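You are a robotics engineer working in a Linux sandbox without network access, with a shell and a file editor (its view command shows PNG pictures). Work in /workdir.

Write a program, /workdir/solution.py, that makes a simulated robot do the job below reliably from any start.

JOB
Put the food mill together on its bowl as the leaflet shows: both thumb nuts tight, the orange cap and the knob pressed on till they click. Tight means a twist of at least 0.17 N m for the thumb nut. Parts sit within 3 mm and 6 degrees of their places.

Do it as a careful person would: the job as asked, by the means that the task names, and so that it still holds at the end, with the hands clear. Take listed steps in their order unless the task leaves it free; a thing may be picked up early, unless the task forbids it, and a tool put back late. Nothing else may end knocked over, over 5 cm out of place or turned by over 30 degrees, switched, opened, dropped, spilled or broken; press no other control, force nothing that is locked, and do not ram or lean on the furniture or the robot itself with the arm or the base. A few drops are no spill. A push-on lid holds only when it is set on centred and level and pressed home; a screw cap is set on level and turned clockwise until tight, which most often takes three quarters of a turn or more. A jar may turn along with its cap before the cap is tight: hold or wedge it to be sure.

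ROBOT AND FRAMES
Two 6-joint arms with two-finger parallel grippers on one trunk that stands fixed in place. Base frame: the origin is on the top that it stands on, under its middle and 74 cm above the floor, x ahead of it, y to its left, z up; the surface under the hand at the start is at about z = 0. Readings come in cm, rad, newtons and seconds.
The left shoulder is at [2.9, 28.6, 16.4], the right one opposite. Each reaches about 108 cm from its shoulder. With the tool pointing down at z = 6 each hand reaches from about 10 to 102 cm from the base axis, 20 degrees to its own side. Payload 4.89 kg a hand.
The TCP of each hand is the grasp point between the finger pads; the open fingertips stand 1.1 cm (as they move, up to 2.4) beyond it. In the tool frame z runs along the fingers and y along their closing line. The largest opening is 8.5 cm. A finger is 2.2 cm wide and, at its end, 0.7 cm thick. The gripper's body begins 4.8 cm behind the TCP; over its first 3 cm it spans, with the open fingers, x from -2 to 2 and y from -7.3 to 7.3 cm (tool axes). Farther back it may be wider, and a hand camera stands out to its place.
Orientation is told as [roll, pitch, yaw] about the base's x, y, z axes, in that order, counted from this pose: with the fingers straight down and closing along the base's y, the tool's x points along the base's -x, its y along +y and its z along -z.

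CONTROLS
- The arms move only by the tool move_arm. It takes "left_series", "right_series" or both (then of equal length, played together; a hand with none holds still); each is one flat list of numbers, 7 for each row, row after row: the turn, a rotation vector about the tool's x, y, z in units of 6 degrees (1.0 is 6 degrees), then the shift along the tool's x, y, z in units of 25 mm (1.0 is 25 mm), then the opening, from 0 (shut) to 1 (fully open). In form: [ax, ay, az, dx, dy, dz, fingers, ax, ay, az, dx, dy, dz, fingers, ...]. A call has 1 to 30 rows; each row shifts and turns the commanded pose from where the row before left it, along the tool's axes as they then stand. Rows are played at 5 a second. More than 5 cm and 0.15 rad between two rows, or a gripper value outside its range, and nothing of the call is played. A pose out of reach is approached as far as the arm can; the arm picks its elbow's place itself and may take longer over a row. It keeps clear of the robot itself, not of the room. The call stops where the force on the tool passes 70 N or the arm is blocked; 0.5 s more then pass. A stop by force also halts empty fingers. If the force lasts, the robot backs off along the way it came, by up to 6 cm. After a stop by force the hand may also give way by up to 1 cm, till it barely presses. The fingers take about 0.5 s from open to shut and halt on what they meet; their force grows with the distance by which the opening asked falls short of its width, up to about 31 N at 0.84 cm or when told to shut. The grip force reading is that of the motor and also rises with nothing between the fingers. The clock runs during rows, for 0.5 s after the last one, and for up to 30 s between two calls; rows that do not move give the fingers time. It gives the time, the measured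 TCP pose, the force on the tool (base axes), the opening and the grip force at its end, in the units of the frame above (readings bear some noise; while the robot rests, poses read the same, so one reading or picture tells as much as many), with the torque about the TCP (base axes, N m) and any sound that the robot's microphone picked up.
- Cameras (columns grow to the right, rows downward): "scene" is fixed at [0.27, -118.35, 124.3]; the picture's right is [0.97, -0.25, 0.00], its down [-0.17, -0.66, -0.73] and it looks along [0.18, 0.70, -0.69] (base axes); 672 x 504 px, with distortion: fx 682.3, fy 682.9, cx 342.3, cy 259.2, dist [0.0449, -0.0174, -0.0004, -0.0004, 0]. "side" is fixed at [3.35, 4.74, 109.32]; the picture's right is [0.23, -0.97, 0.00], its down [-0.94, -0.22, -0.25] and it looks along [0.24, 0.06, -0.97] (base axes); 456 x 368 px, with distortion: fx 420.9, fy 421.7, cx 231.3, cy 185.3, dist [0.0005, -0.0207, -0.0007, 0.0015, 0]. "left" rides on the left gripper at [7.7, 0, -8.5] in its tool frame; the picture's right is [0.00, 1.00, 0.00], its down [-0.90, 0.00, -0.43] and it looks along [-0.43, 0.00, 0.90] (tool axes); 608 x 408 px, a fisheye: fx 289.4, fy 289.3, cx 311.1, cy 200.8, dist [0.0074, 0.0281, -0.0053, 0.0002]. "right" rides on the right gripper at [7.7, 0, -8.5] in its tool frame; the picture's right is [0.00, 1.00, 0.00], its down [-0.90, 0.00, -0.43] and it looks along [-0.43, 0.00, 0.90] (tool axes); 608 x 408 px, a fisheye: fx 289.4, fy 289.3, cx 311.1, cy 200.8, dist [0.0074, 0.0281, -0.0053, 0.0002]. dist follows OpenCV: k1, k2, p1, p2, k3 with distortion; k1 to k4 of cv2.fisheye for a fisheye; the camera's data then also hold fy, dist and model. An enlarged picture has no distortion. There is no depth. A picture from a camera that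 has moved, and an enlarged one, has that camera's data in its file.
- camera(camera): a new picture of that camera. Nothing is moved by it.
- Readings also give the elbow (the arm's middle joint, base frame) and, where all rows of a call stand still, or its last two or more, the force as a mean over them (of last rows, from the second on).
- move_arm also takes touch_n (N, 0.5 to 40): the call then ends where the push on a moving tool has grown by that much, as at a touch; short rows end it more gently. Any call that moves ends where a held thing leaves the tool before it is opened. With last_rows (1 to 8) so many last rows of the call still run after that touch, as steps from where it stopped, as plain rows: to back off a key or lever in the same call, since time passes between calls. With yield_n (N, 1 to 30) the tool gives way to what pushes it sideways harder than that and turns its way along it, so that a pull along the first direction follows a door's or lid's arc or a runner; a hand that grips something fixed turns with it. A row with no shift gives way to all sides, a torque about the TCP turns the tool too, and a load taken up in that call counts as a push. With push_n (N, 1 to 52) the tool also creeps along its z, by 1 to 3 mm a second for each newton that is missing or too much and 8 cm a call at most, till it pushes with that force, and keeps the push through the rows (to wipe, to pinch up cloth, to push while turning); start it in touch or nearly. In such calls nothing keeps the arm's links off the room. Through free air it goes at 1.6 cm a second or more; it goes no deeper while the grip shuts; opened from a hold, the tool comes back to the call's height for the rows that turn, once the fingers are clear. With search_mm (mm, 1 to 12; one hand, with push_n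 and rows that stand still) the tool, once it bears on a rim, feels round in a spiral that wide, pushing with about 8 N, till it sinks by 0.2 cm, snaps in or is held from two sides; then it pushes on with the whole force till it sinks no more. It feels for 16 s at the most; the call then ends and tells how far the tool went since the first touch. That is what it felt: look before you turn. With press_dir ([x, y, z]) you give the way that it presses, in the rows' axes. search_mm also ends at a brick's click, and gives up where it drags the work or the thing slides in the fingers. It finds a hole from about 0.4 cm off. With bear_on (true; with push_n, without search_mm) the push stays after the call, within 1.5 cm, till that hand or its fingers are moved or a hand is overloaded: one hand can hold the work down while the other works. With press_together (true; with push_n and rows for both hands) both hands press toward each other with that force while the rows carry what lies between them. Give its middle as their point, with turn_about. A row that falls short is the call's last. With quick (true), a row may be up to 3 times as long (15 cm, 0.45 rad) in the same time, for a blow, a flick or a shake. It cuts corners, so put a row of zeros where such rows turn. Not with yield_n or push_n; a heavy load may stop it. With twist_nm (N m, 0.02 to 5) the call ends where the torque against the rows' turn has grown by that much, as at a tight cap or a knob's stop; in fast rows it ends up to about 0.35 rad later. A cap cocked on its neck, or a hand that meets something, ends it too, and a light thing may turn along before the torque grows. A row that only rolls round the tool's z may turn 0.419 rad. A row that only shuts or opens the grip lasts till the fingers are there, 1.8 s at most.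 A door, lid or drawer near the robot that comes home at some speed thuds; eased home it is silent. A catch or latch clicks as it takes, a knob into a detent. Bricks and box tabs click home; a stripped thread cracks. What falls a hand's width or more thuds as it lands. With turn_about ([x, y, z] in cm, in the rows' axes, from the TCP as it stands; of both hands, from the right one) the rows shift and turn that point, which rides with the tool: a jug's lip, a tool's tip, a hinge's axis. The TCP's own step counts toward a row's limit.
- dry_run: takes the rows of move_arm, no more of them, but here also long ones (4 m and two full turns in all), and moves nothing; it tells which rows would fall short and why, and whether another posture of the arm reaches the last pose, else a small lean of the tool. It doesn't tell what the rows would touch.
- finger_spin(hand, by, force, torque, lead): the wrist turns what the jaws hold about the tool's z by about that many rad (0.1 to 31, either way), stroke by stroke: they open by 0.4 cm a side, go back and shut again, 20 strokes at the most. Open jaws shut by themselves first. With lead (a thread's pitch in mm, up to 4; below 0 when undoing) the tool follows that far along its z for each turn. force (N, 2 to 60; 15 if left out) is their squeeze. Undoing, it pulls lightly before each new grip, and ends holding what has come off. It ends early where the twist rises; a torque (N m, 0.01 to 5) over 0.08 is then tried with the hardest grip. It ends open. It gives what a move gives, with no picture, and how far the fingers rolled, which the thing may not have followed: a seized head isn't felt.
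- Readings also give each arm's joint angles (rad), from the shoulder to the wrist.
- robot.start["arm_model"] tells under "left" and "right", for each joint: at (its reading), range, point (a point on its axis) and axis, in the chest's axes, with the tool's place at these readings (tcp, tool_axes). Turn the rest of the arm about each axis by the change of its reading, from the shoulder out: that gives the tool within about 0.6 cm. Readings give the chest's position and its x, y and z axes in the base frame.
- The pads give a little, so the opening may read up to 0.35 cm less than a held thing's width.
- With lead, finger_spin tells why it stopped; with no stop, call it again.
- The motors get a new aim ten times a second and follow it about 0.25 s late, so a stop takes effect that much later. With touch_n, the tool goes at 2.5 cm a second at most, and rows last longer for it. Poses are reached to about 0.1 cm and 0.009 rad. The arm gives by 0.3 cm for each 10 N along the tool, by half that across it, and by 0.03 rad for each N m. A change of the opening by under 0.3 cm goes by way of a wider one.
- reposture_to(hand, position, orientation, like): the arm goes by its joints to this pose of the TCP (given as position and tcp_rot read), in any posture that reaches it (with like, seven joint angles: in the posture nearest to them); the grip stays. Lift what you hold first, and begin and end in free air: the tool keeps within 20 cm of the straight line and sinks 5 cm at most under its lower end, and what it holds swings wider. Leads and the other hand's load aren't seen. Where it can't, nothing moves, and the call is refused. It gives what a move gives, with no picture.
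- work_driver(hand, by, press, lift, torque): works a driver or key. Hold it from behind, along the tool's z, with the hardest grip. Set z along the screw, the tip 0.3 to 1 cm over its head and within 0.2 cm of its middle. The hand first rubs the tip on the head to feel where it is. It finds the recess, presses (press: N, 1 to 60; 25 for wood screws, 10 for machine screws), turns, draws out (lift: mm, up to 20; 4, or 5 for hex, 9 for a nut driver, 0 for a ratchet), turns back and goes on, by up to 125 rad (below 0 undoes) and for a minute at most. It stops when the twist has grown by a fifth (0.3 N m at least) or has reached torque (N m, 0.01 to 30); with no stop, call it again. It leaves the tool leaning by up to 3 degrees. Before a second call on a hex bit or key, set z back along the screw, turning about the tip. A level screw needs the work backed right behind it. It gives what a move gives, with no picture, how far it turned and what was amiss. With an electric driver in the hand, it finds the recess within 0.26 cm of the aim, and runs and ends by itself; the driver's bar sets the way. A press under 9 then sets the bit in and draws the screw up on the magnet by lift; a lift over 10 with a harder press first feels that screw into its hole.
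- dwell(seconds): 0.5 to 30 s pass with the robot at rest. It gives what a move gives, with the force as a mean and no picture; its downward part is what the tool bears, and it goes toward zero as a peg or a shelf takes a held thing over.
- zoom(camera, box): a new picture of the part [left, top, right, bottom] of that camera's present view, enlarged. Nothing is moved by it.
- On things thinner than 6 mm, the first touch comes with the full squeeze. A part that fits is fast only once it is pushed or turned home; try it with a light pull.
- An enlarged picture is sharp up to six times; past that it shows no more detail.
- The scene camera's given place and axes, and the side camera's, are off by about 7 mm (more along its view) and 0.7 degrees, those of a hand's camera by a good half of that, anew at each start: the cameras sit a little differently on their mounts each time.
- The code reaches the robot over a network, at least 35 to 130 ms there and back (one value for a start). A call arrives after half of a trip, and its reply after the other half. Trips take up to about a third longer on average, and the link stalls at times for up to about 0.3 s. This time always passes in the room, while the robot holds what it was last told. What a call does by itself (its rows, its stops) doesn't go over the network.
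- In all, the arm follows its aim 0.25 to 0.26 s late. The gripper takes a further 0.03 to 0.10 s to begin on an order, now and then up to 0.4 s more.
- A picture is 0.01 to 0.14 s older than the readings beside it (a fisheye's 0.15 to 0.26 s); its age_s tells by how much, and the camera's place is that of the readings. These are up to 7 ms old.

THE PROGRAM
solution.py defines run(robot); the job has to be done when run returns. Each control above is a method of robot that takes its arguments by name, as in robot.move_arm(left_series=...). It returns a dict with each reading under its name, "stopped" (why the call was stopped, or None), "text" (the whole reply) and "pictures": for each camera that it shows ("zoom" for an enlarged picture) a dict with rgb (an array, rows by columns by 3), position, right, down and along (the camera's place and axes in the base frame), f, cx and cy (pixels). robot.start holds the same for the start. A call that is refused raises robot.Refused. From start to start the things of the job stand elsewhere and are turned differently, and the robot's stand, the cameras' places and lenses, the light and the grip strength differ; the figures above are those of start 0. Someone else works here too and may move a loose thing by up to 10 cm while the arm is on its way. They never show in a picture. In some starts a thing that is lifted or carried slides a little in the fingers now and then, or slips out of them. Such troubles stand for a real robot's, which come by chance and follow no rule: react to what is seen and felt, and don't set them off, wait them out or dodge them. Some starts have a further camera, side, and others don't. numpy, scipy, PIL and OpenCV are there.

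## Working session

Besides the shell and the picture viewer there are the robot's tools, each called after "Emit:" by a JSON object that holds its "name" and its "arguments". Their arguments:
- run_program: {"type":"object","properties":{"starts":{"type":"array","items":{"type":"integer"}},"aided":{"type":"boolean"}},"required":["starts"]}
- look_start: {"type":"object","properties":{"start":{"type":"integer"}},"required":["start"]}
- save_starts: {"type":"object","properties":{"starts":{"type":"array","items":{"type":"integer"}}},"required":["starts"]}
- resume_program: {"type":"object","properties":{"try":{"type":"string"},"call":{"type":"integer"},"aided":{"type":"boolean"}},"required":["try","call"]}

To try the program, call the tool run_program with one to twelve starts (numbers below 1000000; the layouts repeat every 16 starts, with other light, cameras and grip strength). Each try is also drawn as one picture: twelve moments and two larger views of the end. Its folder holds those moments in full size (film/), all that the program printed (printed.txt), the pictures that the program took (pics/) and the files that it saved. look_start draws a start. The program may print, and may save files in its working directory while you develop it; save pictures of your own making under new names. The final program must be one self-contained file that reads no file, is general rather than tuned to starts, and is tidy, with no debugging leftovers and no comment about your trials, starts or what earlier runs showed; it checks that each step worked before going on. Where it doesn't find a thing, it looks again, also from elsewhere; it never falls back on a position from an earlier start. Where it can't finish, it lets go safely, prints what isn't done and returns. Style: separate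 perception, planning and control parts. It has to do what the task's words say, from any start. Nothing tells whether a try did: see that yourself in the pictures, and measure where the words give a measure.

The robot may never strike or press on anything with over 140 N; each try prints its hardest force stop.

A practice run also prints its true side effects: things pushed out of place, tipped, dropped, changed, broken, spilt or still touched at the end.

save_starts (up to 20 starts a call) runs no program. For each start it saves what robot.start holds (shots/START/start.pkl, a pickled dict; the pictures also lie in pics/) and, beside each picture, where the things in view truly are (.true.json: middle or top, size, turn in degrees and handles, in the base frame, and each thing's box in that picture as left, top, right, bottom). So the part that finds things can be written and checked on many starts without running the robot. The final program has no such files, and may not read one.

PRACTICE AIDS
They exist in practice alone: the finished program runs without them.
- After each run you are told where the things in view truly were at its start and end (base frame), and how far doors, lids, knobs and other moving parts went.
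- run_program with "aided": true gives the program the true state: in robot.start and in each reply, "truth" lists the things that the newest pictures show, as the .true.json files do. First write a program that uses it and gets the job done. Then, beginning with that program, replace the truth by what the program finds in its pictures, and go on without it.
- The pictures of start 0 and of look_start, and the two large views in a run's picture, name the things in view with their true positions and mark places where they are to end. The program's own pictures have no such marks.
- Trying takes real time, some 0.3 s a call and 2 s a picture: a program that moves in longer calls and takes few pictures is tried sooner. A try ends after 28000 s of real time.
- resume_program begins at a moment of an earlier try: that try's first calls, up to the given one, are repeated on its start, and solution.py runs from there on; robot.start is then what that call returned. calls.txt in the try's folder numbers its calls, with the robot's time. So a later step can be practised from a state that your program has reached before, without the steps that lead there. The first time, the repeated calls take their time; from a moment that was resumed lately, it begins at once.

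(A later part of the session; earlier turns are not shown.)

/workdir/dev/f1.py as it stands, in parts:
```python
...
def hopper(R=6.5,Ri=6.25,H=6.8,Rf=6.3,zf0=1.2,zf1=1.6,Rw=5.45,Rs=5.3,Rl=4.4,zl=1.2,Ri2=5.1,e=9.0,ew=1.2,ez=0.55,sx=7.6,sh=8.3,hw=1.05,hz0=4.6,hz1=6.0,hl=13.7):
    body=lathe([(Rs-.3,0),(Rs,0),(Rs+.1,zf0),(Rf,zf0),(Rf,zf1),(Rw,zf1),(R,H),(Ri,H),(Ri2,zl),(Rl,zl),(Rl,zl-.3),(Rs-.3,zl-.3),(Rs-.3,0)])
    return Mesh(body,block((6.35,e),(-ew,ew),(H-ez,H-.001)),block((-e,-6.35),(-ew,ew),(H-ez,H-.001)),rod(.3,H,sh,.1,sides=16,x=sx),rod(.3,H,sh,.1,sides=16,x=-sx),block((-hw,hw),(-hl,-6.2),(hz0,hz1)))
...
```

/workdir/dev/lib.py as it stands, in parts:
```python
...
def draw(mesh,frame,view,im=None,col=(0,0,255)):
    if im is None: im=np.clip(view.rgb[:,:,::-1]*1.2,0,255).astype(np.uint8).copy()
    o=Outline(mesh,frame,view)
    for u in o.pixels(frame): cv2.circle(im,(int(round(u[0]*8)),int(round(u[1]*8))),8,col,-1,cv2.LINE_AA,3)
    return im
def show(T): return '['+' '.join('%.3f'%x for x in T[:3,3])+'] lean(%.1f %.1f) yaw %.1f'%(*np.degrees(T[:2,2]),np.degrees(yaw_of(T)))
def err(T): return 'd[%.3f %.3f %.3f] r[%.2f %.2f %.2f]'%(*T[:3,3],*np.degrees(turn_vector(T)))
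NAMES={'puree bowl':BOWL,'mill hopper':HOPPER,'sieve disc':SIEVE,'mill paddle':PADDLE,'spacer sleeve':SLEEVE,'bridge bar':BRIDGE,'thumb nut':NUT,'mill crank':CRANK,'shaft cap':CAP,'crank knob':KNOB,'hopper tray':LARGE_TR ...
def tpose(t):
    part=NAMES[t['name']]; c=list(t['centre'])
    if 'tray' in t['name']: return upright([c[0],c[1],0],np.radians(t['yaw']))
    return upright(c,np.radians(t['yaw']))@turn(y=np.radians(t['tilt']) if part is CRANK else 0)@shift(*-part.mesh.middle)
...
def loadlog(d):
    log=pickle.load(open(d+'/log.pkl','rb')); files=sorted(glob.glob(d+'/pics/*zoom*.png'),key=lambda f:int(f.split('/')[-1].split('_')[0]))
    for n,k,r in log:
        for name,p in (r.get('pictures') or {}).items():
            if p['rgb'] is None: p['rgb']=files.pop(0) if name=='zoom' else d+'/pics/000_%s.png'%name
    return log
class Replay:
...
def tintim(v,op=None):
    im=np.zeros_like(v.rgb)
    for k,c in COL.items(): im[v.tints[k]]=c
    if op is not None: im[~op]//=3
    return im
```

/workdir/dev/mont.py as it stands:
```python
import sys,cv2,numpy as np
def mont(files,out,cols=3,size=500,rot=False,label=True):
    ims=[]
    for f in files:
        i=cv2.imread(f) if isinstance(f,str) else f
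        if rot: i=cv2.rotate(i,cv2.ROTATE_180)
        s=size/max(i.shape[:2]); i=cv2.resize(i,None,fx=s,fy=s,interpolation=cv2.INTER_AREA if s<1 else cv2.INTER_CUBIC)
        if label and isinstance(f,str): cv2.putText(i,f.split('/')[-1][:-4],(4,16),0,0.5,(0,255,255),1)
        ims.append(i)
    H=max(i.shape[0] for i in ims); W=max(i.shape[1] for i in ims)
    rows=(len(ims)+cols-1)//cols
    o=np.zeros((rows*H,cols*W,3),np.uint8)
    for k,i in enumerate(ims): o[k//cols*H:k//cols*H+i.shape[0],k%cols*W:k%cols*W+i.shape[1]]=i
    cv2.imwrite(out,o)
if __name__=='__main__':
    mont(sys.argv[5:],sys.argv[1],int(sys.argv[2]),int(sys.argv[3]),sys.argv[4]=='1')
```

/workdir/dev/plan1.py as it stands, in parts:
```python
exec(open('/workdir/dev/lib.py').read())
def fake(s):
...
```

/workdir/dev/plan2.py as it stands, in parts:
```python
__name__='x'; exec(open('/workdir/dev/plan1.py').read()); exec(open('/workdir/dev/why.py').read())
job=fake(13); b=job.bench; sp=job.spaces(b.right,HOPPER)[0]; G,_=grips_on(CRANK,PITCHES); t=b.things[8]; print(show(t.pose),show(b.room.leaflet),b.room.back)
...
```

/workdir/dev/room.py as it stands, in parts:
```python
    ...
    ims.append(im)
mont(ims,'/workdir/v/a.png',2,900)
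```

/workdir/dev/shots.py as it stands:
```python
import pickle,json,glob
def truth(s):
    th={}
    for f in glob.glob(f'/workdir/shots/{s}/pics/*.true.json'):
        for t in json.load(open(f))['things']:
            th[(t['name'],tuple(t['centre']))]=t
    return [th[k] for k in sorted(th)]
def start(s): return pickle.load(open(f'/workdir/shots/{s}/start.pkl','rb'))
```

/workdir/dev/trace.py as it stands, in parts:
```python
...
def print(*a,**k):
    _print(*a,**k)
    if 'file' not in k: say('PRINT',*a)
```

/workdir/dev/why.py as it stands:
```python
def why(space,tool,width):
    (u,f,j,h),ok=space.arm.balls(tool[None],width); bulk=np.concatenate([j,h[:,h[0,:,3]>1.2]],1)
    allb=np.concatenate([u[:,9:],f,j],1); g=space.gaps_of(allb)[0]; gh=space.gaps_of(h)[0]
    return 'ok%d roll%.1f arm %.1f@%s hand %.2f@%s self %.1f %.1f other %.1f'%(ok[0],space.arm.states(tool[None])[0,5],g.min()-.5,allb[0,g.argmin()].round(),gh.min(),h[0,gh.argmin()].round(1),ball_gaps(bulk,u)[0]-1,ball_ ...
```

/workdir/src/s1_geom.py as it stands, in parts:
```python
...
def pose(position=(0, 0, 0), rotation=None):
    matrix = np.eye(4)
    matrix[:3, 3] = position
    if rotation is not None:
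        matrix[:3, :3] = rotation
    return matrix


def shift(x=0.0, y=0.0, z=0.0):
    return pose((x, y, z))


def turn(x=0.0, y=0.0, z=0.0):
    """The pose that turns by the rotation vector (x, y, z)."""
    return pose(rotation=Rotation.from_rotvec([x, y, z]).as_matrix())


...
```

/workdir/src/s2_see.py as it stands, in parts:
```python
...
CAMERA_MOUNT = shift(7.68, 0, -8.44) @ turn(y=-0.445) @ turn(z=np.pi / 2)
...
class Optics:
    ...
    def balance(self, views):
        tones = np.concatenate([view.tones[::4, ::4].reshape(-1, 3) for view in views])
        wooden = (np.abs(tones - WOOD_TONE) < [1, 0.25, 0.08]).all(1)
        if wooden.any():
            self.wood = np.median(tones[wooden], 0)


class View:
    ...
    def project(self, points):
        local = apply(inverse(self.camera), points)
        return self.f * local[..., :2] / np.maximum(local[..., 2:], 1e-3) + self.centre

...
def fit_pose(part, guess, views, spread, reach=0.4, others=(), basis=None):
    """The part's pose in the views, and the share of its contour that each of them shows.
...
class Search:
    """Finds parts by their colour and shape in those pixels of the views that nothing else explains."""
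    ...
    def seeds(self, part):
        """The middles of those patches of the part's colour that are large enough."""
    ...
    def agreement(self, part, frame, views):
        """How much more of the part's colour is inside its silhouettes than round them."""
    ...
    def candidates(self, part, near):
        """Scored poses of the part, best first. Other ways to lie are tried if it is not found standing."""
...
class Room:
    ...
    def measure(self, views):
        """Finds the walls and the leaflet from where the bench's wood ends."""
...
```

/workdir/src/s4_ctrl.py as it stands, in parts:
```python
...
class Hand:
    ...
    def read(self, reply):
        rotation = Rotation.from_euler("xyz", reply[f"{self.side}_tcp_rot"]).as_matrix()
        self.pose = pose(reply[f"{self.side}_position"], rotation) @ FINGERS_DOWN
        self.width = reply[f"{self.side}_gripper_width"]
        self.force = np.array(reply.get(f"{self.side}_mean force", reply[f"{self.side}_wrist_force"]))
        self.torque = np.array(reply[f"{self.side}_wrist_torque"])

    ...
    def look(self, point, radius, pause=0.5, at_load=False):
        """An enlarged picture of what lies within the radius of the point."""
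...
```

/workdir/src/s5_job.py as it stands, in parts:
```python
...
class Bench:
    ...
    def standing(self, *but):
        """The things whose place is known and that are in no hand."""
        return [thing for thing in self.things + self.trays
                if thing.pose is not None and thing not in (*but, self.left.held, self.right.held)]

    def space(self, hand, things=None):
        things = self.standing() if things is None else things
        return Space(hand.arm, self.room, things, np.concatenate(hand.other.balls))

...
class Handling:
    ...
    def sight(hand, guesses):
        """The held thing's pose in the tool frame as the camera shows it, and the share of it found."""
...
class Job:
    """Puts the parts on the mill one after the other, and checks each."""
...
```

```bash
cd /workdir && for s in 18 23 27; do grep -E "^    paddle|locate\(.*paddle" runs/029_start$s/trace.txt | head -4 | cut -c1-170; done; grep -E "^    sleeve|locate\(.*sleeve" runs/029_start22/trace.txt | head -4 | cut -c1-170;  grep -B3 -A3 "PRINT hopper: the hopper does not" runs/029_start25/trace.txt | cut -c1-200
```

```text
    paddle [43.82 2.09 0.42] lean(1.4 1.5) yaw 97.3 err[-0.42 -0.03 0.22] dyaw 2.3 tilt 8.0 sc0.66
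    paddle [43.88 1.97 0.36] lean(2.3 3.5) yaw 95.4 err[-0.33 0.01 0.18] dyaw 0.4 tilt 8.0 sc0.62
#153 t237 locate(left,paddle) -> None paddle [43.88 1.97 0.36] lean(2.3 3.5) yaw 95.4 err[-0.33 0.01 0.18] dyaw 0.4 tilt 8.0 sc0.62
    paddle [43.86 1.97 0.35] lean(2.1 4.0) yaw 95.1 err[-0.36 0.05 0.19] dyaw 0.1 tilt 8.0 sc0.67
    paddle [42.48 -17.41 0.33] lean(-0.5 -0.5) yaw -88.3 err[-0.10 -0.00 -0.09] dyaw 1.7 tilt 0.0 sc0.78
    paddle [42.48 -17.50 0.39] lean(-0.5 0.0) yaw -89.8 err[-0.06 -0.04 -0.03] dyaw 0.2 tilt 0.0 sc0.75
#151 t227 locate(right,paddle) -> None paddle [42.48 -17.50 0.39] lean(-0.5 0.0) yaw -89.8 err[-0.06 -0.04 -0.03] dyaw 0.2 tilt 0.0 sc0.75
    paddle [42.51 -17.49 0.40] lean(-0.2 -0.1) yaw -89.9 err[-0.02 -0.05 -0.02] dyaw 0.1 tilt 0.0 sc0.75
    paddle [37.43 -17.42 0.43] lean(-0.4 -0.1) yaw -89.6 err[-0.11 0.02 0.01] dyaw 0.4 tilt 0.0 sc0.76
    paddle [37.45 -17.42 0.37] lean(-0.3 -0.0) yaw -89.5 err[-0.08 0.03 -0.06] dyaw 0.5 tilt 0.0 sc0.74
    paddle [37.50 -17.50 0.41] lean(-0.4 0.1) yaw -89.4 err[-0.05 -0.04 -0.02] dyaw 0.6 tilt 0.0 sc0.71
#193 t304 locate(right,paddle) -> None paddle [37.50 -17.50 0.41] lean(-0.4 0.1) yaw -89.4 err[-0.05 -0.04 -0.02] dyaw 0.6 tilt 0.0 sc0.71
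    sleeve [40.01 -20.54 0.41] lean(-0.4 0.1) yaw 0.0 err[-0.00 -0.14 -0.04] dyaw -0.0 tilt 0.0 sc0.64
    sleeve [40.02 -20.40 0.43] lean(0.4 -0.0) yaw 0.0 err[0.03 -0.01 -0.02] dyaw 0.0 tilt 0.0 sc0.60
#219 t352 locate(right,sleeve) -> None sleeve [40.02 -20.40 0.43] lean(0.4 -0.0) yaw 0.0 err[0.03 -0.01 -0.02] dyaw 0.0 tilt 0.0 sc0.60
    sleeve [40.00 -20.39 0.45] lean(0.3 -0.1) yaw 0.0 err[0.01 0.01 0.00] dyaw -0.0 tilt 0.0 sc0.59
#104 t182 inspect(left,hopper) -> . hopper [25.93 9.98 5.20] lean(0.0 0.0) yaw 24.8 err[-0.02 -0.06 -0.04] dyaw -1.2 tilt 0.0 sc0.75
#104 t182 ! check(left,hopper) the hopper does not sit in its place
#104 t182 ! put_on(hopper) the hopper does not sit in its place
#104 t182 PRINT hopper: the hopper does not sit in its place
#104 t182 > free_hands()
#105 t184 free_hands() -> None 
#105 t184 > put_on(hopper)
```

```bash
cd /workdir && cat > dev/ctx.py <<'EOF'
exec(open('/workdir/dev/lib.py').read()); exec(open('/workdir/dev/why.py').read())
import re as _re, os
class Ctx:
    """State of a logged run, from its trace and truth."""
    def __init__(s,run,start):
        s.d=glob.glob('/workdir/runs/%03d_start%d'%(run,start))[0]; s.log=loadlog(s.d); s.trace=open(s.d+'/trace.txt').read(); s.start=start
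        s.rb=Replay(s.log); s.job=Job(s.rb); s.b=b=s.job.bench
        for side,v in _re.findall(r'calibrate\((\w+),\.\) -> None (d\[.*?\] r\[.*?\])',s.trace):
            x=list(map(float,_re.findall(r'-?\d+\.\d+',v))); getattr(b,side).optics.mount=CAMERA_MOUNT@shift(*x[:3])@turn(*np.radians(x[3:]))
        s.zooms=[i for i,(n,k,r) in enumerate(s.log) if n=='zoom']
        ov=[s.view(i) for i in s.zooms[:10]]
        for h in b.hands: h.optics.balance([v for v in ov if v.optics is h.optics])
        b.room.measure(ov); b.room.clutter=0; b.room.right=-46
    def at(s,i):
        r=next(r for n,k,r in s.log[i::-1] if 'time' in r)
        for h in s.b.hands: h.read(r); h.opening=h.width
        return r
    def view(s,i):
        s.at(i); n,k,r=s.log[i]; s.rb.reply=r; return getattr(s.b,k['camera']).look((30,0,0),5,pause=0)
    def views(s,a,b): return [s.view(i) for i in s.zooms if a<=i<=b]
    def truth(s,i):
        tr={}
        for n,k,r in s.log[:i+1]:
            for name in {t['name'] for t in r.get('truth') or []}: 
                new=[t for t in r['truth'] if t['name']==name]
                if name=='thumb nut' and len(new)==1 and len(tr.get(name,[]))==2:
                    old=tr[name]; new.append(max(old,key=lambda t:np.linalg.norm(np.subtract(t['centre'],new[0]['centre']))))
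                tr[name]=new
        return tr
    def place(s,i):
        tr=s.truth(i); s.at(i)
        for t in s.b.things+s.b.trays:
            ps=[tpose(x) for n,xs in tr.items() if NAMES.get(n) is t.part for x in xs]
            t.pose=ps[-1 if t is s.b.things[7] else 0] if ps else None
        s.b.hopper.seated=s.b.hopper.pose[2,3]>4
    def lines(s,pat): return [(int(l.split()[0][1:]),l) for l in s.trace.splitlines() if l.startswith('#') and _re.search(pat,l)]
def save(ims,name,cols=4,size=400):
    ims=[cv2.resize(np.ascontiguousarray(im),(size,size),interpolation=cv2.INTER_AREA) for im in ims]; ims+=[ims[0]*0]*(-len(ims)%cols)
    cv2.imwrite('/workdir/v/'+name+'.png',np.vstack([np.hstack(ims[i:i+cols]) for i in range(0,len(ims),cols)]))
EOF
cat > dev/q.py <<'EOF'
exec(open('/workdir/dev/ctx.py').read())
ims=[]
for st,name,idx in ((18,'paddle',3),(23,'paddle',3),(22,'sleeve',4),(21,'thumb nut',7)):
    c=Ctx(29,st); i,l=[x for x in c.lines(r'locate\(\w+,%s\) -> None'%name)][1]
    z=[j for j in c.zooms if j<=i][-12:-10]; c.place(z[1]); vs=[c.view(j) for j in z]
    ts=[t for t in c.b.things if t.part.name==name]; t=min(ts,key=lambda t:np.linalg.norm(vs[0].project(t.middle)-304))
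    S=Search(vs,c.b.room,c.b.standing(t)); print(st,z,show(t.pose),[(round(s,2),show(f)) for s,f in S.candidates(t.part,t.middle)],S.seeds(t.part))
    f,sh=fit_pose(t.part,t.pose,vs,t.part.spread,others=c.b.standing(t)); print('  direct',show(f),sh,S.agreement(t.part,f,vs))
    for v in vs: ims+=[draw(t.part.mesh,f,v),tintim(v,S.open[v])]
save(ims,'a',4,300)
EOF
OMP_NUM_THREADS=1 python3 dev/q.py
```

```text
18 [156, 159] [44.400 2.246 0.225] lean(0.0 0.0) yaw 95.0 [(np.float64(0.52), '[43.889 1.982 0.379] lean(1.9 2.1) yaw 95.8')] [array([43.667,  1.127,  2.225])]
  direct [43.964 2.159 0.296] lean(1.3 1.9) yaw 94.3 [0.451 0.354] 0.7487897849082561
23 [154, 157] [42.500 -17.450 0.425] lean(0.0 0.0) yaw -90.0 [(np.float64(0.51), '[42.371 -17.498 0.506] lean(-0.3 0.1) yaw -89.7')] [array([ 41.915, -16.606,   2.225])]
  direct [42.504 -17.502 0.420] lean(-0.1 -0.1) yaw -90.0 [0.86 0.81] 0.42424751600320865
22 [222, 225] [40.000 -20.400 0.450] lean(0.0 0.0) yaw 62.0 [] [array([ 41.057, -20.935,   1.959])]
  direct [39.999 -20.386 0.460] lean(0.3 -0.1) yaw 62.0 [0.658 0.835] 0.2854396839398489
21 [285, 288] [40.800 -14.100 0.400] lean(0.0 0.0) yaw -28.0 [(np.float64(0.53), '[40.796 -14.105 0.393] lean(0.4 -0.1) yaw 9.8')] [array([ 40.92 , -14.098,   1.07 ])]
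  direct [40.796 -14.105 0.392] lean(0.4 -0.0) yaw -20.1 [0.778 0.74 ] 0.4934860468455084
```

View /workdir/v/a.png

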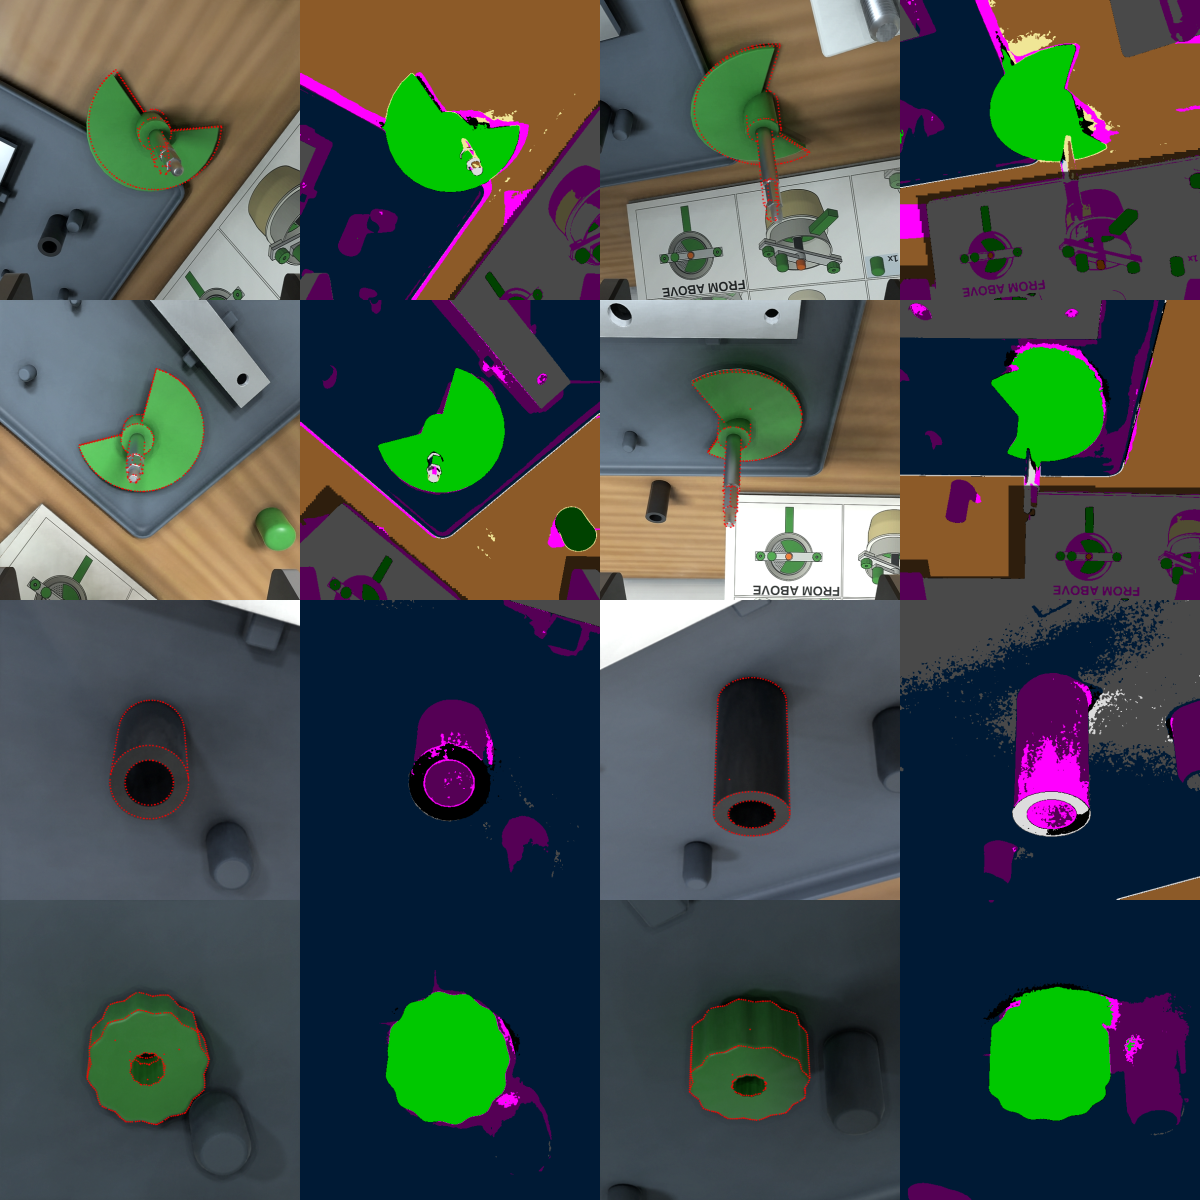

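```bash
cd /workdir && f(){ grep -B$3 -m1 "$2" runs/029_start$1/trace.txt | grep -v "sight(\|> " | sed 's/lean(/l(/g; s/ -> None//; s/\(pick\|line_up\|insert\)([^)]*)[^)]*)/\1/' | cut -c1-${4:-150}; echo; }; f 20 "PRINT bridge bar: the right arm fell" 3; f 22 "PRINT thumb nut: the mill is not" 62 | grep -v "^    " | tail -38;  f 24 "PRINT bridge bar: it does not go" 24
```

```text
#216 t348 ! hold_handle() the right arm fell short
#216 t348 ! put_on(bridge bar) the right arm fell short
#216 t348 PRINT bridge bar: the right arm fell short

#684 t1054 ! hold_handle() the mill is not where it was
#684 t1054 ! put_on(thumb nut) the mill is not where it was
#684 t1054 PRINT thumb nut: the mill is not where it was

#286 t426 ! insert it does not go down to its seat
#286 t426 ! put_on(bridge bar) it does not go down to its seat
#286 t426 PRINT bridge bar: it does not go down to its seat
```

```bash
cd /workdir && cat > dev/t.sh <<'EOF'
# usage: t.sh run start from to [width]
awk -v a=$3 -v b=$4 '/^#/{n=substr($1,2)+0; if(n>=a&&n<=b)print}' /workdir/runs/$(printf %03d $1)_start$2/trace.txt | grep -v "sight(\|[0-9] > \|free_hands\|PRINT" | sed -E 's/ t[0-9]+ / /; s/lean\(/l(/g; s/ -> None//; s/(pick|insert)\(.*yaw [-0-9.]+(,\.)?\)/\1/; s/line_up\(.*\) -> /line_up /; s/ (dyaw|tilt|sc) ?/ \1/g; s/feel_down/fd/' | cut -c1-${5:-150}
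EOF
bash dev/t.sh 29 22 430 684 130| grep -v "take_stock" | tail -42; echo; bash dev/t.sh 29 24 195 286 130
```

```text
#500 line_up [37.79 5.41 8.58] l(0.0 0.0) yaw -4.3 w1.69 held [37.65 5.56 16.90] l(-0.4 -0.2) yaw -4.3 err[0.04 -0.05 0.05] dyaw-0
#504 fd(7.60) -> True z12.43 F[0.3 0.  0.5] [37.89 5.26 8.68] l(-0.4 -0.2) yaw -4.3 
#504 insert w1.69 held [37.89 5.26 8.68] l(-0.4 -0.2) yaw -4.3 err[-0.02 -0.05 0.03] dyaw-0.0 tilt1.0
#514 inspect(right,sleeve) -> . hopper [37.72 5.48 5.20] l(0.0 0.0) yaw -109.3 err[-0.05 0.03 -0.04] dyaw-0.3 tilt0.0 sc0.74 | sle
#514 check(right,sleeve) d[0.111 0.168 -0.016] r[-0.50 0.25 105.08]
#514 put_on(sleeve) 
#520 locate(right,bridge bar) -> . bridge bar [34.97 -23.00 1.34] l(-0.7 -0.2) yaw 89.7 err[-0.04 -0.00 0.04] dyaw-0.3 tilt0.0 sc0
#529 pick w2.40 held [34.93 -22.96 4.27] l(0.0 0.3) yaw 89.7 err[0.03 0.04 -0.03] dyaw-0.3 tilt0.0
#532 glance(left,.) -> True hopper [37.75 5.43 5.20] l(0.0 0.0) yaw -109.1 err[-0.02 -0.04 -0.04] dyaw-0.1 tilt0.0 sc0.74
#535 hold_handle() w2.24 F[-0.22  0.1   0.26]
#538 watch_load(right) w2.40 held [37.70 5.50 16.76] l(-0.1 -0.2) yaw 70.8 err[-0.01 0.00 0.06] dyaw-0.2 tilt1.0
#540 glance(right,.) -> True hopper [37.78 5.48 5.20] l(0.0 0.0) yaw -111.0 err[0.05 0.12 -0.04] dyaw-2.0 tilt0.0 sc0.74
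#541 line_up [37.86 5.34 12.20] l(0.0 0.0) yaw 68.8 w2.40 held [37.70 5.50 16.76] l(-0.1 -0.2) yaw 70.8 err[-0.01 0.00 0.06] dyaw-
#546 fd(1.90) -> False z15.61 F[ 0.1 -0.4 -0.9] [37.86 5.36 13.74] l(-0.1 0.4) yaw 68.7 
#550 fd(2.04) -> True z15.40 F[-0.5 -0.3 -0.6] [37.82 5.52 13.53] l(-0.1 0.4) yaw 68.7 
#554 fd(2.18) -> True z15.31 F[ 0.6 -0.8 -1.5] [37.90 5.42 13.44] l(-0.1 0.4) yaw 68.7 
#558 fd(2.09) -> True z15.38 F[ 1.  -0.7  0.2] [37.90 5.50 13.51] l(-0.1 0.5) yaw 68.8 
#563 fd(2.16) -> True z15.38 F[0.2 0.2 0.3] [37.74 5.51 13.51] l(0.0 0.0) yaw 68.8 
#567 fd(2.16) -> True z15.41 F[0.  0.4 0.5] [37.67 5.40 13.54] l(-0.0 -0.1) yaw 68.8 
#571 fd(2.19) -> True z15.40 F[-0.3 -0.4  0.1] [37.75 5.33 13.53] l(-0.0 -0.1) yaw 68.8 
#575 fd(2.18) -> True z15.38 F[-0.4  0.1 -0.8] [38.03 5.62 13.51] l(-0.0 -0.1) yaw 68.8 
#579 fd(2.16) -> True z15.39 F[-0.5  0.2  0.3] [37.96 5.68 13.52] l(-0.0 -0.1) yaw 68.8 
#583 fd(2.17) -> True z15.40 F[ 0.   0.  -0.1] [37.80 5.78 13.53] l(-0.0 -0.1) yaw 68.8 
#587 fd(2.18) -> True z15.33 F[-0.9 -0.7 -1.1] [37.62 5.62 13.46] l(0.0 0.0) yaw 68.8 
#591 fd(2.11) -> True z14.78 F[ 0.4 -0.1  0.5] [37.59 5.46 12.91] l(0.1 -0.4) yaw 68.9 
#595 fd(1.56) -> True z14.79 F[-0.6  0.2  1.1] [37.56 5.43 12.92] l(0.1 -0.5) yaw 68.9 
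#600 fd(1.57) -> True z14.69 F[-0.2  0.4 -0.7] [37.70 5.22 12.82] l(0.0 0.0) yaw 69.0 
#604 fd(1.47) -> True z14.13 F[-1.5  0.7  0.7] [37.85 5.32 12.26] l(0.2 0.0) yaw 68.9 
#604 insert w2.40 held [37.85 5.32 12.26] l(0.2 0.0) yaw 68.9 err[-0.05 0.02 -0.04] dyaw-1.1 tilt1.0
#617 inspect(right,bridge bar) -> . bridge bar [37.89 5.29 12.24] l(0.1 -0.0) yaw 69.6 err[-0.01 -0.01 0.04] dyaw-0.4 tilt0.0 sc0.
#617 check(right,bridge bar) d[-0.088 0.109 0.041] r[-0.02 0.22 179.73]
#617 put_on(bridge bar) 
#646 locate(right,thumb nut) thumb nut [25.91 8.00 0.03] l(-0.2 0.0) yaw -0.1 err[0.01 -0.00 0.03] dyaw-2.1 tilt0.0 sc0.76
#652 locate(left,thumb nut) -> . thumb nut [25.85 8.06 0.03] l(1.0 -0.3) yaw 9.9 err[-0.03 0.06 0.03] dyaw7.9 tilt0.0 sc0.76
#661 pick w2.37 held [25.96 7.98 2.92] l(0.1 -0.3) yaw 10.2 err[-0.04 -0.02 0.02] dyaw7.2 tilt0.0
#663 fd(3.30) -> True z2.64 F[ 0.5 -1.2  1.2] [21.98 0.01 0.04] l(0.2 0.1) yaw 59.8 
#665 set_down(left,.) 
#672 locate(right,thumb nut) -> . thumb nut [21.96 0.01 0.05] l(-0.2 0.3) yaw -0.3 err[-0.05 0.02 0.05] dyaw6.7 tilt0.0 sc0.76
#681 pick w2.36 held [21.91 -0.13 3.03] l(0.1 -0.1) yaw -0.3 err[0.01 -0.03 0.03] dyaw6.7 tilt1.0
#684 glance(left,.) -> False hopper [37.75 5.25 5.20] l(0.0 0.0) yaw -110.1 err[-1.30 2.34 0.66] dyaw-49.1 tilt33.0 sc0.74
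#684 ! hold_handle() the mill is not where it was
#684 ! put_on(thumb nut) the mill is not where it was

#198 locate(right,bridge bar) -> . bridge bar [30.00 -12.98 1.29] l(-0.6 -0.0) yaw 90.0 err[-0.01 0.02 -0.01] dyaw0.0 tilt0.0 sc0.
#207 pick w2.37 held [30.08 -13.01 4.27] l(-0.0 0.2) yaw 90.4 err[-0.02 -0.01 -0.03] dyaw0.4 tilt0.0
#210 glance(left,.) -> True hopper [28.43 13.72 5.20] l(0.0 0.0) yaw -80.3 err[-0.08 -0.07 -0.04] dyaw-0.3 tilt0.0 sc0.72
#213 hold_handle() w2.21 F[-0.15 -0.1   0.04]
#216 watch_load(right) w2.37 held [28.22 13.92 16.89] l(0.1 -0.1) yaw 99.3 err[0.02 0.02 -0.01] dyaw0.3 tilt0.0
#218 glance(right,.) -> True hopper [28.56 13.75 5.20] l(0.0 0.0) yaw -81.9 err[-0.07 0.06 -0.04] dyaw-1.9 tilt0.0 sc0.72
#219 line_up [28.64 13.73 12.20] l(0.0 0.0) yaw 98.1 w2.37 held [28.22 13.92 16.89] l(0.1 -0.1) yaw 99.3 err[0.02 0.02 -0.01] dyaw
#224 fd(1.90) -> False z15.68 F[ 0.6 -0.7  0. ] [28.77 13.66 13.76] l(0.1 -0.1) yaw 98.3 
#228 fd(2.06) -> True z15.38 F[0.  0.5 0.1] [28.53 13.76 13.46] l(0.1 0.0) yaw 98.3 
#232 fd(2.11) -> True z15.33 F[1.3 0.  0.1] [28.67 13.75 13.41] l(0.1 -0.1) yaw 98.3 
#236 fd(2.06) -> True z15.37 F[ 0.8 -0.2 -0.4] [28.58 13.90 13.45] l(0.1 0.0) yaw 98.3 
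#240 fd(2.10) -> True z15.38 F[-0.5  0.   0.3] [28.49 13.83 13.46] l(0.1 0.0) yaw 98.3 
#244 fd(2.11) -> True z15.37 F[ 0.3 -0.5 -0.9] [28.41 13.62 13.45] l(0.1 -0.1) yaw 98.3 
#248 fd(2.10) -> True z15.35 F[ 0.1 -0.8 -0.7] [28.61 13.63 13.43] l(0.2 -0.4) yaw 98.4 
#253 fd(2.08) -> True z15.47 F[ 0.2  0.  -0.5] [28.82 13.86 13.55] l(-0.3 0.5) yaw 98.0 
#258 fd(2.20) -> True z15.39 F[0.1 0.4 1. ] [28.61 14.00 13.47] l(-0.2 -0.0) yaw 98.0 
#262 fd(2.12) -> True z15.38 F[-0.3  0.4 -0.4] [28.55 13.89 13.46] l(-0.2 -0.0) yaw 98.0 
#266 fd(2.11) -> True z15.37 F[0.3 0.  1.1] [28.39 14.00 13.45] l(-0.2 -0.0) yaw 98.0 
#270 fd(2.10) -> True z15.31 F[ 0.6  0.3 -0.2] [28.33 13.73 13.39] l(-0.2 -0.0) yaw 98.0 
#274 fd(2.04) -> True z15.30 F[ 0.5  1.2 -2. ] [28.34 13.63 13.38] l(-0.2 -0.0) yaw 98.0 
#278 fd(2.03) -> True z15.43 F[-0.2 -0.2 -1.1] [28.51 13.54 13.51] l(-0.2 -0.0) yaw 98.0 
#282 fd(2.16) -> True z15.42 F[-0.5 -0.4 -0.5] [28.72 13.49 13.50] l(-0.2 -0.0) yaw 98.0 
#286 fd(2.15) -> True z15.42 F[ 0.8  0.2 -0.3] [28.78 13.74 13.50] l(-0.2 -0.0) yaw 98.0 
#286 ! insert it does not go down to its seat
#286 ! put_on(bridge bar) it does not go down to its seat
```

```bash
cd /workdir && cat > dev/q.py <<'EOF'
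exec(open('/workdir/dev/ctx.py').read())
c=Ctx(29,22)
last=None
for i in range(617,685):
    n,k,r=c.log[i]
    t=[t for t in r.get('truth') or [] if t['name']=='mill hopper']
    if i>=645 and n=='move_arm': 
        side='left' if 'left_series' in k else 'right'; c.at(i); h=getattr(c.b,side); print(i,side,len(k[side+'_series'])//7,show(h.pose),r[side+'_wrist_force'],r[side+'_gripper_width'],(r['stopped'] or '')[:30])
    if t and (t[0]['centre'],t[0]['yaw'])!=last: last=(t[0]['centre'],t[0]['yaw']); print('   ',i,last,t[0]['tilt'])
EOF
OMP_NUM_THREADS=1 python3 dev/q.py; grep -A3 "^#646.*take_stock(.) ->" runs/029_start22/trace.txt | cut -c1-150
```

```text
    617 ([34.6, 6.4, 9.4], -110.0) 0
646 right 8 [26.970 -37.040 30.010] lean(0.1 0.2) yaw -179.8 [0.4, 0.3, -0.5] 8.53 
647 left 13 [28.040 7.940 9.340] lean(3.1 -0.1) yaw -180.0 [0.6, 0.1, 0.0] 8.53 
650 left 8 [23.960 9.280 9.210] lean(27.0 -15.5) yaw 150.2 [0.3, -0.5, -0.5] 8.53 
653 left 22 [24.430 5.890 5.640] lean(16.5 23.5) yaw 54.9 [-0.6, -0.3, 0.1] 4.12 
    653 ([35.2, 4.2, 8.9], -65.0) 27
656 left 2 [25.020 6.970 3.470] lean(16.8 23.3) yaw 54.7 [-3.3, -1.4, 1.7] 4.07 
    656 ([35.0, 4.1, 8.8], -71.0) 43
657 left 1 [25.440 7.500 2.510] lean(16.5 23.2) yaw 54.7 [-1.9, -0.7, -0.5] 4.07 
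    657 ([34.5, 4.0, 8.9], -73.0) 54
658 left 3 [25.590 7.420 2.620] lean(16.5 23.8) yaw 55.3 [1.0, 0.1, 5.4] 2.37 
    658 ([35.8, 4.1, 8.7], -61.0) 33
661 left 4 [25.580 7.410 5.520] lean(16.3 23.8) yaw 55.1 [-0.1, 0.6, 0.0] 2.37 
662 left 9 [21.940 -0.510 5.790] lean(-7.7 27.7) yaw 104.7 [0.6, -1.1, -0.2] 2.37 
663 left 11 [22.160 -0.640 2.640] lean(-7.5 27.6) yaw 104.7 [0.5, -1.2, 1.2] 2.37 stopped in row 11 (left hand):
664 left 3 [22.160 -0.640 2.630] lean(-7.5 27.6) yaw 104.7 [0.1, -0.4, -0.5] 3.6 
665 left 2 [22.700 -2.380 5.960] lean(-7.4 27.5) yaw 104.7 [-0.5, -0.2, -0.3] 3.6 
666 left 26 [26.850 36.860 29.860] lean(0.2 -0.2) yaw -179.7 [0.0, -0.1, 0.4] 3.6 
667 right 15 [23.940 0.500 9.310] lean(3.1 0.7) yaw -164.8 [-0.2, -0.3, -0.5] 8.53 
670 right 10 [20.920 -2.030 9.090] lean(15.6 26.9) yaw -120.3 [0.4, 0.5, 0.6] 8.53 
673 right 8 [21.830 0.070 6.460] lean(-0.1 0.1) yaw -135.3 [-1.0, 0.3, -0.4] 4.06 
676 right 2 [22.020 0.080 3.730] lean(-0.1 0.1) yaw -135.3 [0.4, -0.7, -0.6] 4.06 
677 right 1 [22.060 -0.070 2.780] lean(-0.1 0.1) yaw -135.3 [-0.2, -0.1, 0.9] 4.06 
678 right 3 [22.060 -0.070 2.780] lean(-0.1 0.1) yaw -135.3 [-0.7, 0.2, 0.4] 2.36 
681 right 4 [21.920 -0.130 5.770] lean(-0.1 0.1) yaw -135.3 [0.2, 0.7, -0.2] 2.36 
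682 left 11 [22.850 10.850 14.650] lean(37.9 -13.7) yaw 159.5 [0.9, -0.1, -0.1] 5.0 
#646 t983 take_stock(.) -> None room 73.5 67.5 -51.5
    bowl [37.91 5.31 0.00] lean(0.0 0.0) yaw -0.8 err[0.11 -0.09 0.00] dyaw 0.0 tilt 0.0 sc0.72
    hopper [37.75 5.25 5.20] lean(0.0 0.0) yaw -110.1 err[-0.10 0.04 -0.04] dyaw -0.1 tilt 0.0 sc0.74
    sieve disc [37.75 5.23 5.58] lean(-0.2 0.1) yaw -19.9 err[-0.05 0.03 -0.07] dyaw 0.0 tilt 0.0 sc0.79
```

```bash
cd /workdir && cat > dev/q.py <<'EOF'
exec(open('/workdir/dev/ctx.py').read())
c=Ctx(29,20); r=c.log[216][2]; print([(k,v) for k,v in r.items() if 'reach' in k or 'joint' in k]); c.place(216); print(show(c.b.right.pose),why(c.b.space(c.b.right),c.b.right.pose,5))
EOF
OMP_NUM_THREADS=1 python3 dev/q.py; bash dev/t.sh 29 27 92 135 140;  bash dev/t.sh 29 27 680 698 140; echo;  bash dev/t.sh 29 29 205 283 140 | grep -v "^#2[345]"; echo; bash dev/t.sh 29 28 195 272 140 | head -12
```

```text
[('left_joint angles', [0.869, 0.478, 0.0, 1.742, 2.217, 1.574, -0.703]), ('right_joint angles', [0.316, -0.346, 0.0, 2.499, 2.1, 0.787, -1.726]), ('right hand out of reach, approached as far as the arm can', 'row 21 (row 21: the arm would meet the other arm; short by 2.6 cm and 0.035 rad)'), ("right joints allow a turn about the tool's z of", [0.0, 0.0])]
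[22.590 -4.500 17.140] lean(-14.6 37.8) yaw -62.4 ok1 roll-1.7 arm 2.5@[ -3. -30.  30.   5.] hand 3.00@[19.3 -4.1 16.4  0.4] self 11.2 16.7 other -3.5
#96 locate(left,sieve disc) -> . sieve disc [30.61 18.60 0.34] l(-0.2 -0.5) yaw -0.0 err[0.01 -0.01 -0.11] dyaw-0.0 tilt0.0 sc0.91
#105 pick w1.23 held [30.62 18.65 3.41] l(0.1 -0.2) yaw -0.2 err[0.03 -0.05 -0.04] dyaw-0.0 tilt0.0
#106 STOPPED move_arm stopped in row 8 (left hand): the held thing left the tool; the commanded pose is now the measured one
#106 ! line_up(left,[24.58 2.86 5.60] l(0.0 0.0) yaw -84.2) the sieve disc slipped out of the fingers
#106 ! put_on(sieve disc) the sieve disc slipped out of the fingers
#129 take_stock(.) room 69.0 67.5 -52.8
#135 locate(left,sieve disc) -> . sieve disc [29.44 22.22 0.39] l(-0.2 0.1) yaw -0.0 err[-0.07 0.03 -0.06] dyaw-0.0 tilt0.0 sc0.91
#691 inspect(right,bridge bar) -> . bridge bar [24.38 2.84 12.17] l(-0.5 -0.6) yaw -24.1 err[-0.02 0.03 -0.03] dyaw-0.1 tilt0.0 sc0.84 | hop
#691 check(right,bridge bar) d[-0.051 -0.026 -0.034] r[0.26 1.17 179.36]
#691 put_on(bridge bar) 
#698 locate(right,thumb nut) -> . thumb nut [38.89 3.86 -0.01] l(0.3 0.6) yaw -2.9 err[-0.00 -0.04 -0.01] dyaw8.1 tilt0.0 sc0.80
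#698 ! pick there is no clear way for the arm
#698 ! put_on(thumb nut) there is no clear way for the arm

#206 inspect(right,sleeve) -> . hopper [19.25 8.29 5.20] l(0.0 0.0) yaw -109.0 err[-0.02 0.02 -0.04] dyaw0.0 tilt0.0 sc0.74 | sleeve [19.01 
#206 check(right,sleeve) d[0.032 -0.019 -0.027] r[0.05 -0.21 75.53]
#206 put_on(sleeve) 
#212 locate(right,bridge bar) -> . bridge bar [30.01 -17.99 1.28] l(-0.0 0.0) yaw 90.2 err[0.01 0.01 -0.02] dyaw0.2 tilt0.0 sc0.83
#221 pick w2.40 held [30.12 -17.94 4.40] l(-0.3 0.1) yaw 90.2 err[0.02 -0.04 -0.00] dyaw0.2 tilt0.0
#225 glance(left,.) -> True hopper [19.17 8.24 5.20] l(0.0 0.0) yaw -109.3 err[-0.09 -0.02 -0.04] dyaw-0.3 tilt0.0 sc0.74
#228 hold_handle() w2.18 F[-0.03  0.13  0.4 ]
#263 ! put_on(bridge bar) there is no clear way for the arm
#274 inspect(right,bridge bar) -> . bridge bar [19.24 8.30 12.21] l(0.5 -0.4) yaw 70.4 err[0.05 -0.00 0.01] dyaw0.4 tilt0.0 sc0.90 | hopper 
#274 locate(right,bridge bar) -> . bridge bar [19.24 8.30 12.21] l(0.5 -0.4) yaw 70.4 err[0.05 -0.00 0.01] dyaw0.4 tilt0.0 sc0.90
#283 pick w2.41 held [19.31 8.30 16.36] l(0.3 -0.1) yaw 70.3 err[0.01 0.00 0.06] dyaw-0.7 tilt0.0
#283 ! hold_handle() there is no clear way for the arm
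#283 ! put_on(bridge bar) there is no clear way for the arm

#196 locate(right,sleeve) -> . sleeve [38.83 -8.62 0.45] l(0.1 -0.2) yaw 0.0 err[-0.07 -0.03 -0.00] dyaw-0.0 tilt0.0 sc0.58
#205 pick w1.79 held [38.72 -8.49 3.36] l(0.1 -0.2) yaw 0.3 err[0.02 0.00 0.01] dyaw0.0 tilt0.0
#208 watch_load(right) w1.79 held [37.42 16.19 17.08] l(-6.5 -3.9) yaw 19.8 err[-0.38 -0.33 0.62] dyaw-0.0 tilt1.0
#210 glance(right,.) -> True hopper [37.50 16.49 5.20] l(0.0 0.0) yaw -84.9 err[-0.05 -0.02 -0.04] dyaw0.1 tilt0.0 sc0.71
#211 line_up [37.42 16.36 8.55] l(0.0 0.0) yaw 20.1 w1.79 held [37.42 16.19 17.08] l(-6.5 -3.9) yaw 19.8 err[-0.38 -0.33 0.62] dyaw-0.0 tilt
#216 fd(7.60) -> True z17.96 F[-0.5 -0.4 -0.8] [37.31 16.41 14.80] l(-0.2 -0.3) yaw 20.3 
#220 fd(7.11) -> True z18.00 F[-0.7 -0.3  1.2] [37.48 16.31 14.84] l(-0.2 -0.3) yaw 20.3 
#224 fd(7.15) -> True z12.52 F[-0.2  0.3  0.9] [37.38 16.38 9.36] l(-0.2 -0.3) yaw 20.3 
#228 fd(1.67) -> True z12.51 F[-0.8 -0.3  1.8] [37.37 16.36 9.35] l(-0.2 -0.3) yaw 20.3 
#232 fd(1.66) -> True z12.53 F[ 0.3 -0.6  0.2] [37.30 16.30 9.37] l(-0.2 -0.3) yaw 20.3 
#236 fd(1.68) -> True z12.50 F[0.9 0.1 0.9] [37.43 16.16 9.34] l(-0.2 -0.3) yaw 20.3 
#240 fd(1.65) -> True z12.51 F[-0.4  0.7  0. ] [37.71 16.48 9.35] l(-0.2 -0.3) yaw 20.3 
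```

```bash
cd /workdir && bash dev/t.sh 29 26 205 262 170; grep -A13 "^#2[45].*take_stock(.) ->" runs/029_start26/trace.txt | grep "bridge\|small"; bash dev/t.sh 29 26 690 712 170; bash dev/t.sh 29 24 466 720 170 | grep -v "fd(\|take_stock" | grep -B3 -A3 slipped | head -12
```

```text
#210 locate(right,bridge bar) -> . bridge bar [35.00 -17.99 1.27] l(-0.5 -0.1) yaw 90.3 err[0.00 0.01 -0.03] dyaw0.3 tilt0.0 sc0.74
#219 pick w2.06 held [35.06 -17.89 4.34] l(0.2 0.1) yaw 90.3 err[-0.34 0.11 3.04] dyaw3.3 tilt0.0
#220 STOPPED move_arm stopped in row 2 (right hand): the held thing left the tool; the commanded pose is now the measured one
#220 ! hold_handle() the left arm was stopped: stopped in row 2 (right hand): the held thing left the tool; the commanded pose is now the measured one
#220 ! put_on(bridge bar) the left arm was stopped: stopped in row 2 (right hand): the held thing left the tool; the commanded pose is now the measured one
#220 ! set_down(right) there is no room to set the bridge bar down
#220 ! set_down(right) there is no room to set the bridge bar down
#220 ! set_down(right) there is no room to set the bridge bar down
#221 ! locate(right,bridge bar) the bridge bar slipped out of the fingers
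#221 ! put_on(bridge bar) the bridge bar slipped out of the fingers
#244 take_stock(.) room 74.0 72.5 -43.6
#251 locate(right,bridge bar) -> . bridge bar [35.37 -17.97 1.25] l(-0.5 -0.0) yaw 87.4 err[-0.03 0.03 -0.05] dyaw0.4 tilt0.0 sc0.74
#260 pick w2.42 held [35.34 -17.90 4.21] l(0.2 -0.1) yaw 87.9 err[0.04 -0.00 -0.09] dyaw0.9 tilt0.0
    bridge bar [35.30 -17.88 1.22] lean(-0.4 0.2) yaw 87.2 err[-0.10 0.12 -0.08] dyaw 0.2 tilt 0.0 sc0.74
    small tray [37.81 -17.94 -0.05] lean(0.1 -0.0) yaw -89.9 err[-0.19 0.06 -0.10] dyaw 0.1 tilt 0.0 sc0.65
#697 locate(right,crank) -> . crank [20.13 -21.76 0.12] l(-2.6 -6.9) yaw -117.2 err[0.02 0.04 0.04] dyaw0.8 tilt7.0 sc0.72
#702 ! pick the fingers met something on the way to the crank
#702 ! put_on(crank) the fingers met something on the way to the crank
#711 locate(right,crank) -> . crank [20.11 -21.79 0.13] l(-2.7 -6.8) yaw -117.2 err[0.00 0.01 0.05] dyaw0.8 tilt7.0 sc0.72
#466 ! set_down(right) there is no room to set the bridge bar down
#507 HEARD thud
#507 STOPPED move_arm stopped in row 7 (right hand): the held thing left the tool; the commanded pose is now the measured one
#507 ! locate(right,bridge bar) the bridge bar slipped out of the fingers
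#507 ! put_on(bridge bar) the bridge bar slipped out of the fingers
#536 locate(right,bridge bar) -> . bridge bar [34.45 -16.20 0.93] l(0.1 0.1) yaw 57.4 err[-0.05 0.00 0.23] dyaw0.4 tilt165.0 sc0.83
#545 pick w2.45 held [34.57 -16.17 3.89] l(-0.2 -0.3) yaw 57.4 err[-0.03 0.03 0.19] dyaw0.4 tilt165.0
#548 glance(left,.) -> True hopper [28.49 13.71 5.20] l(0.0 0.0) yaw -80.3 err[-0.12 -0.07 -0.04] dyaw-0.3 tilt0.0 sc0.72
```

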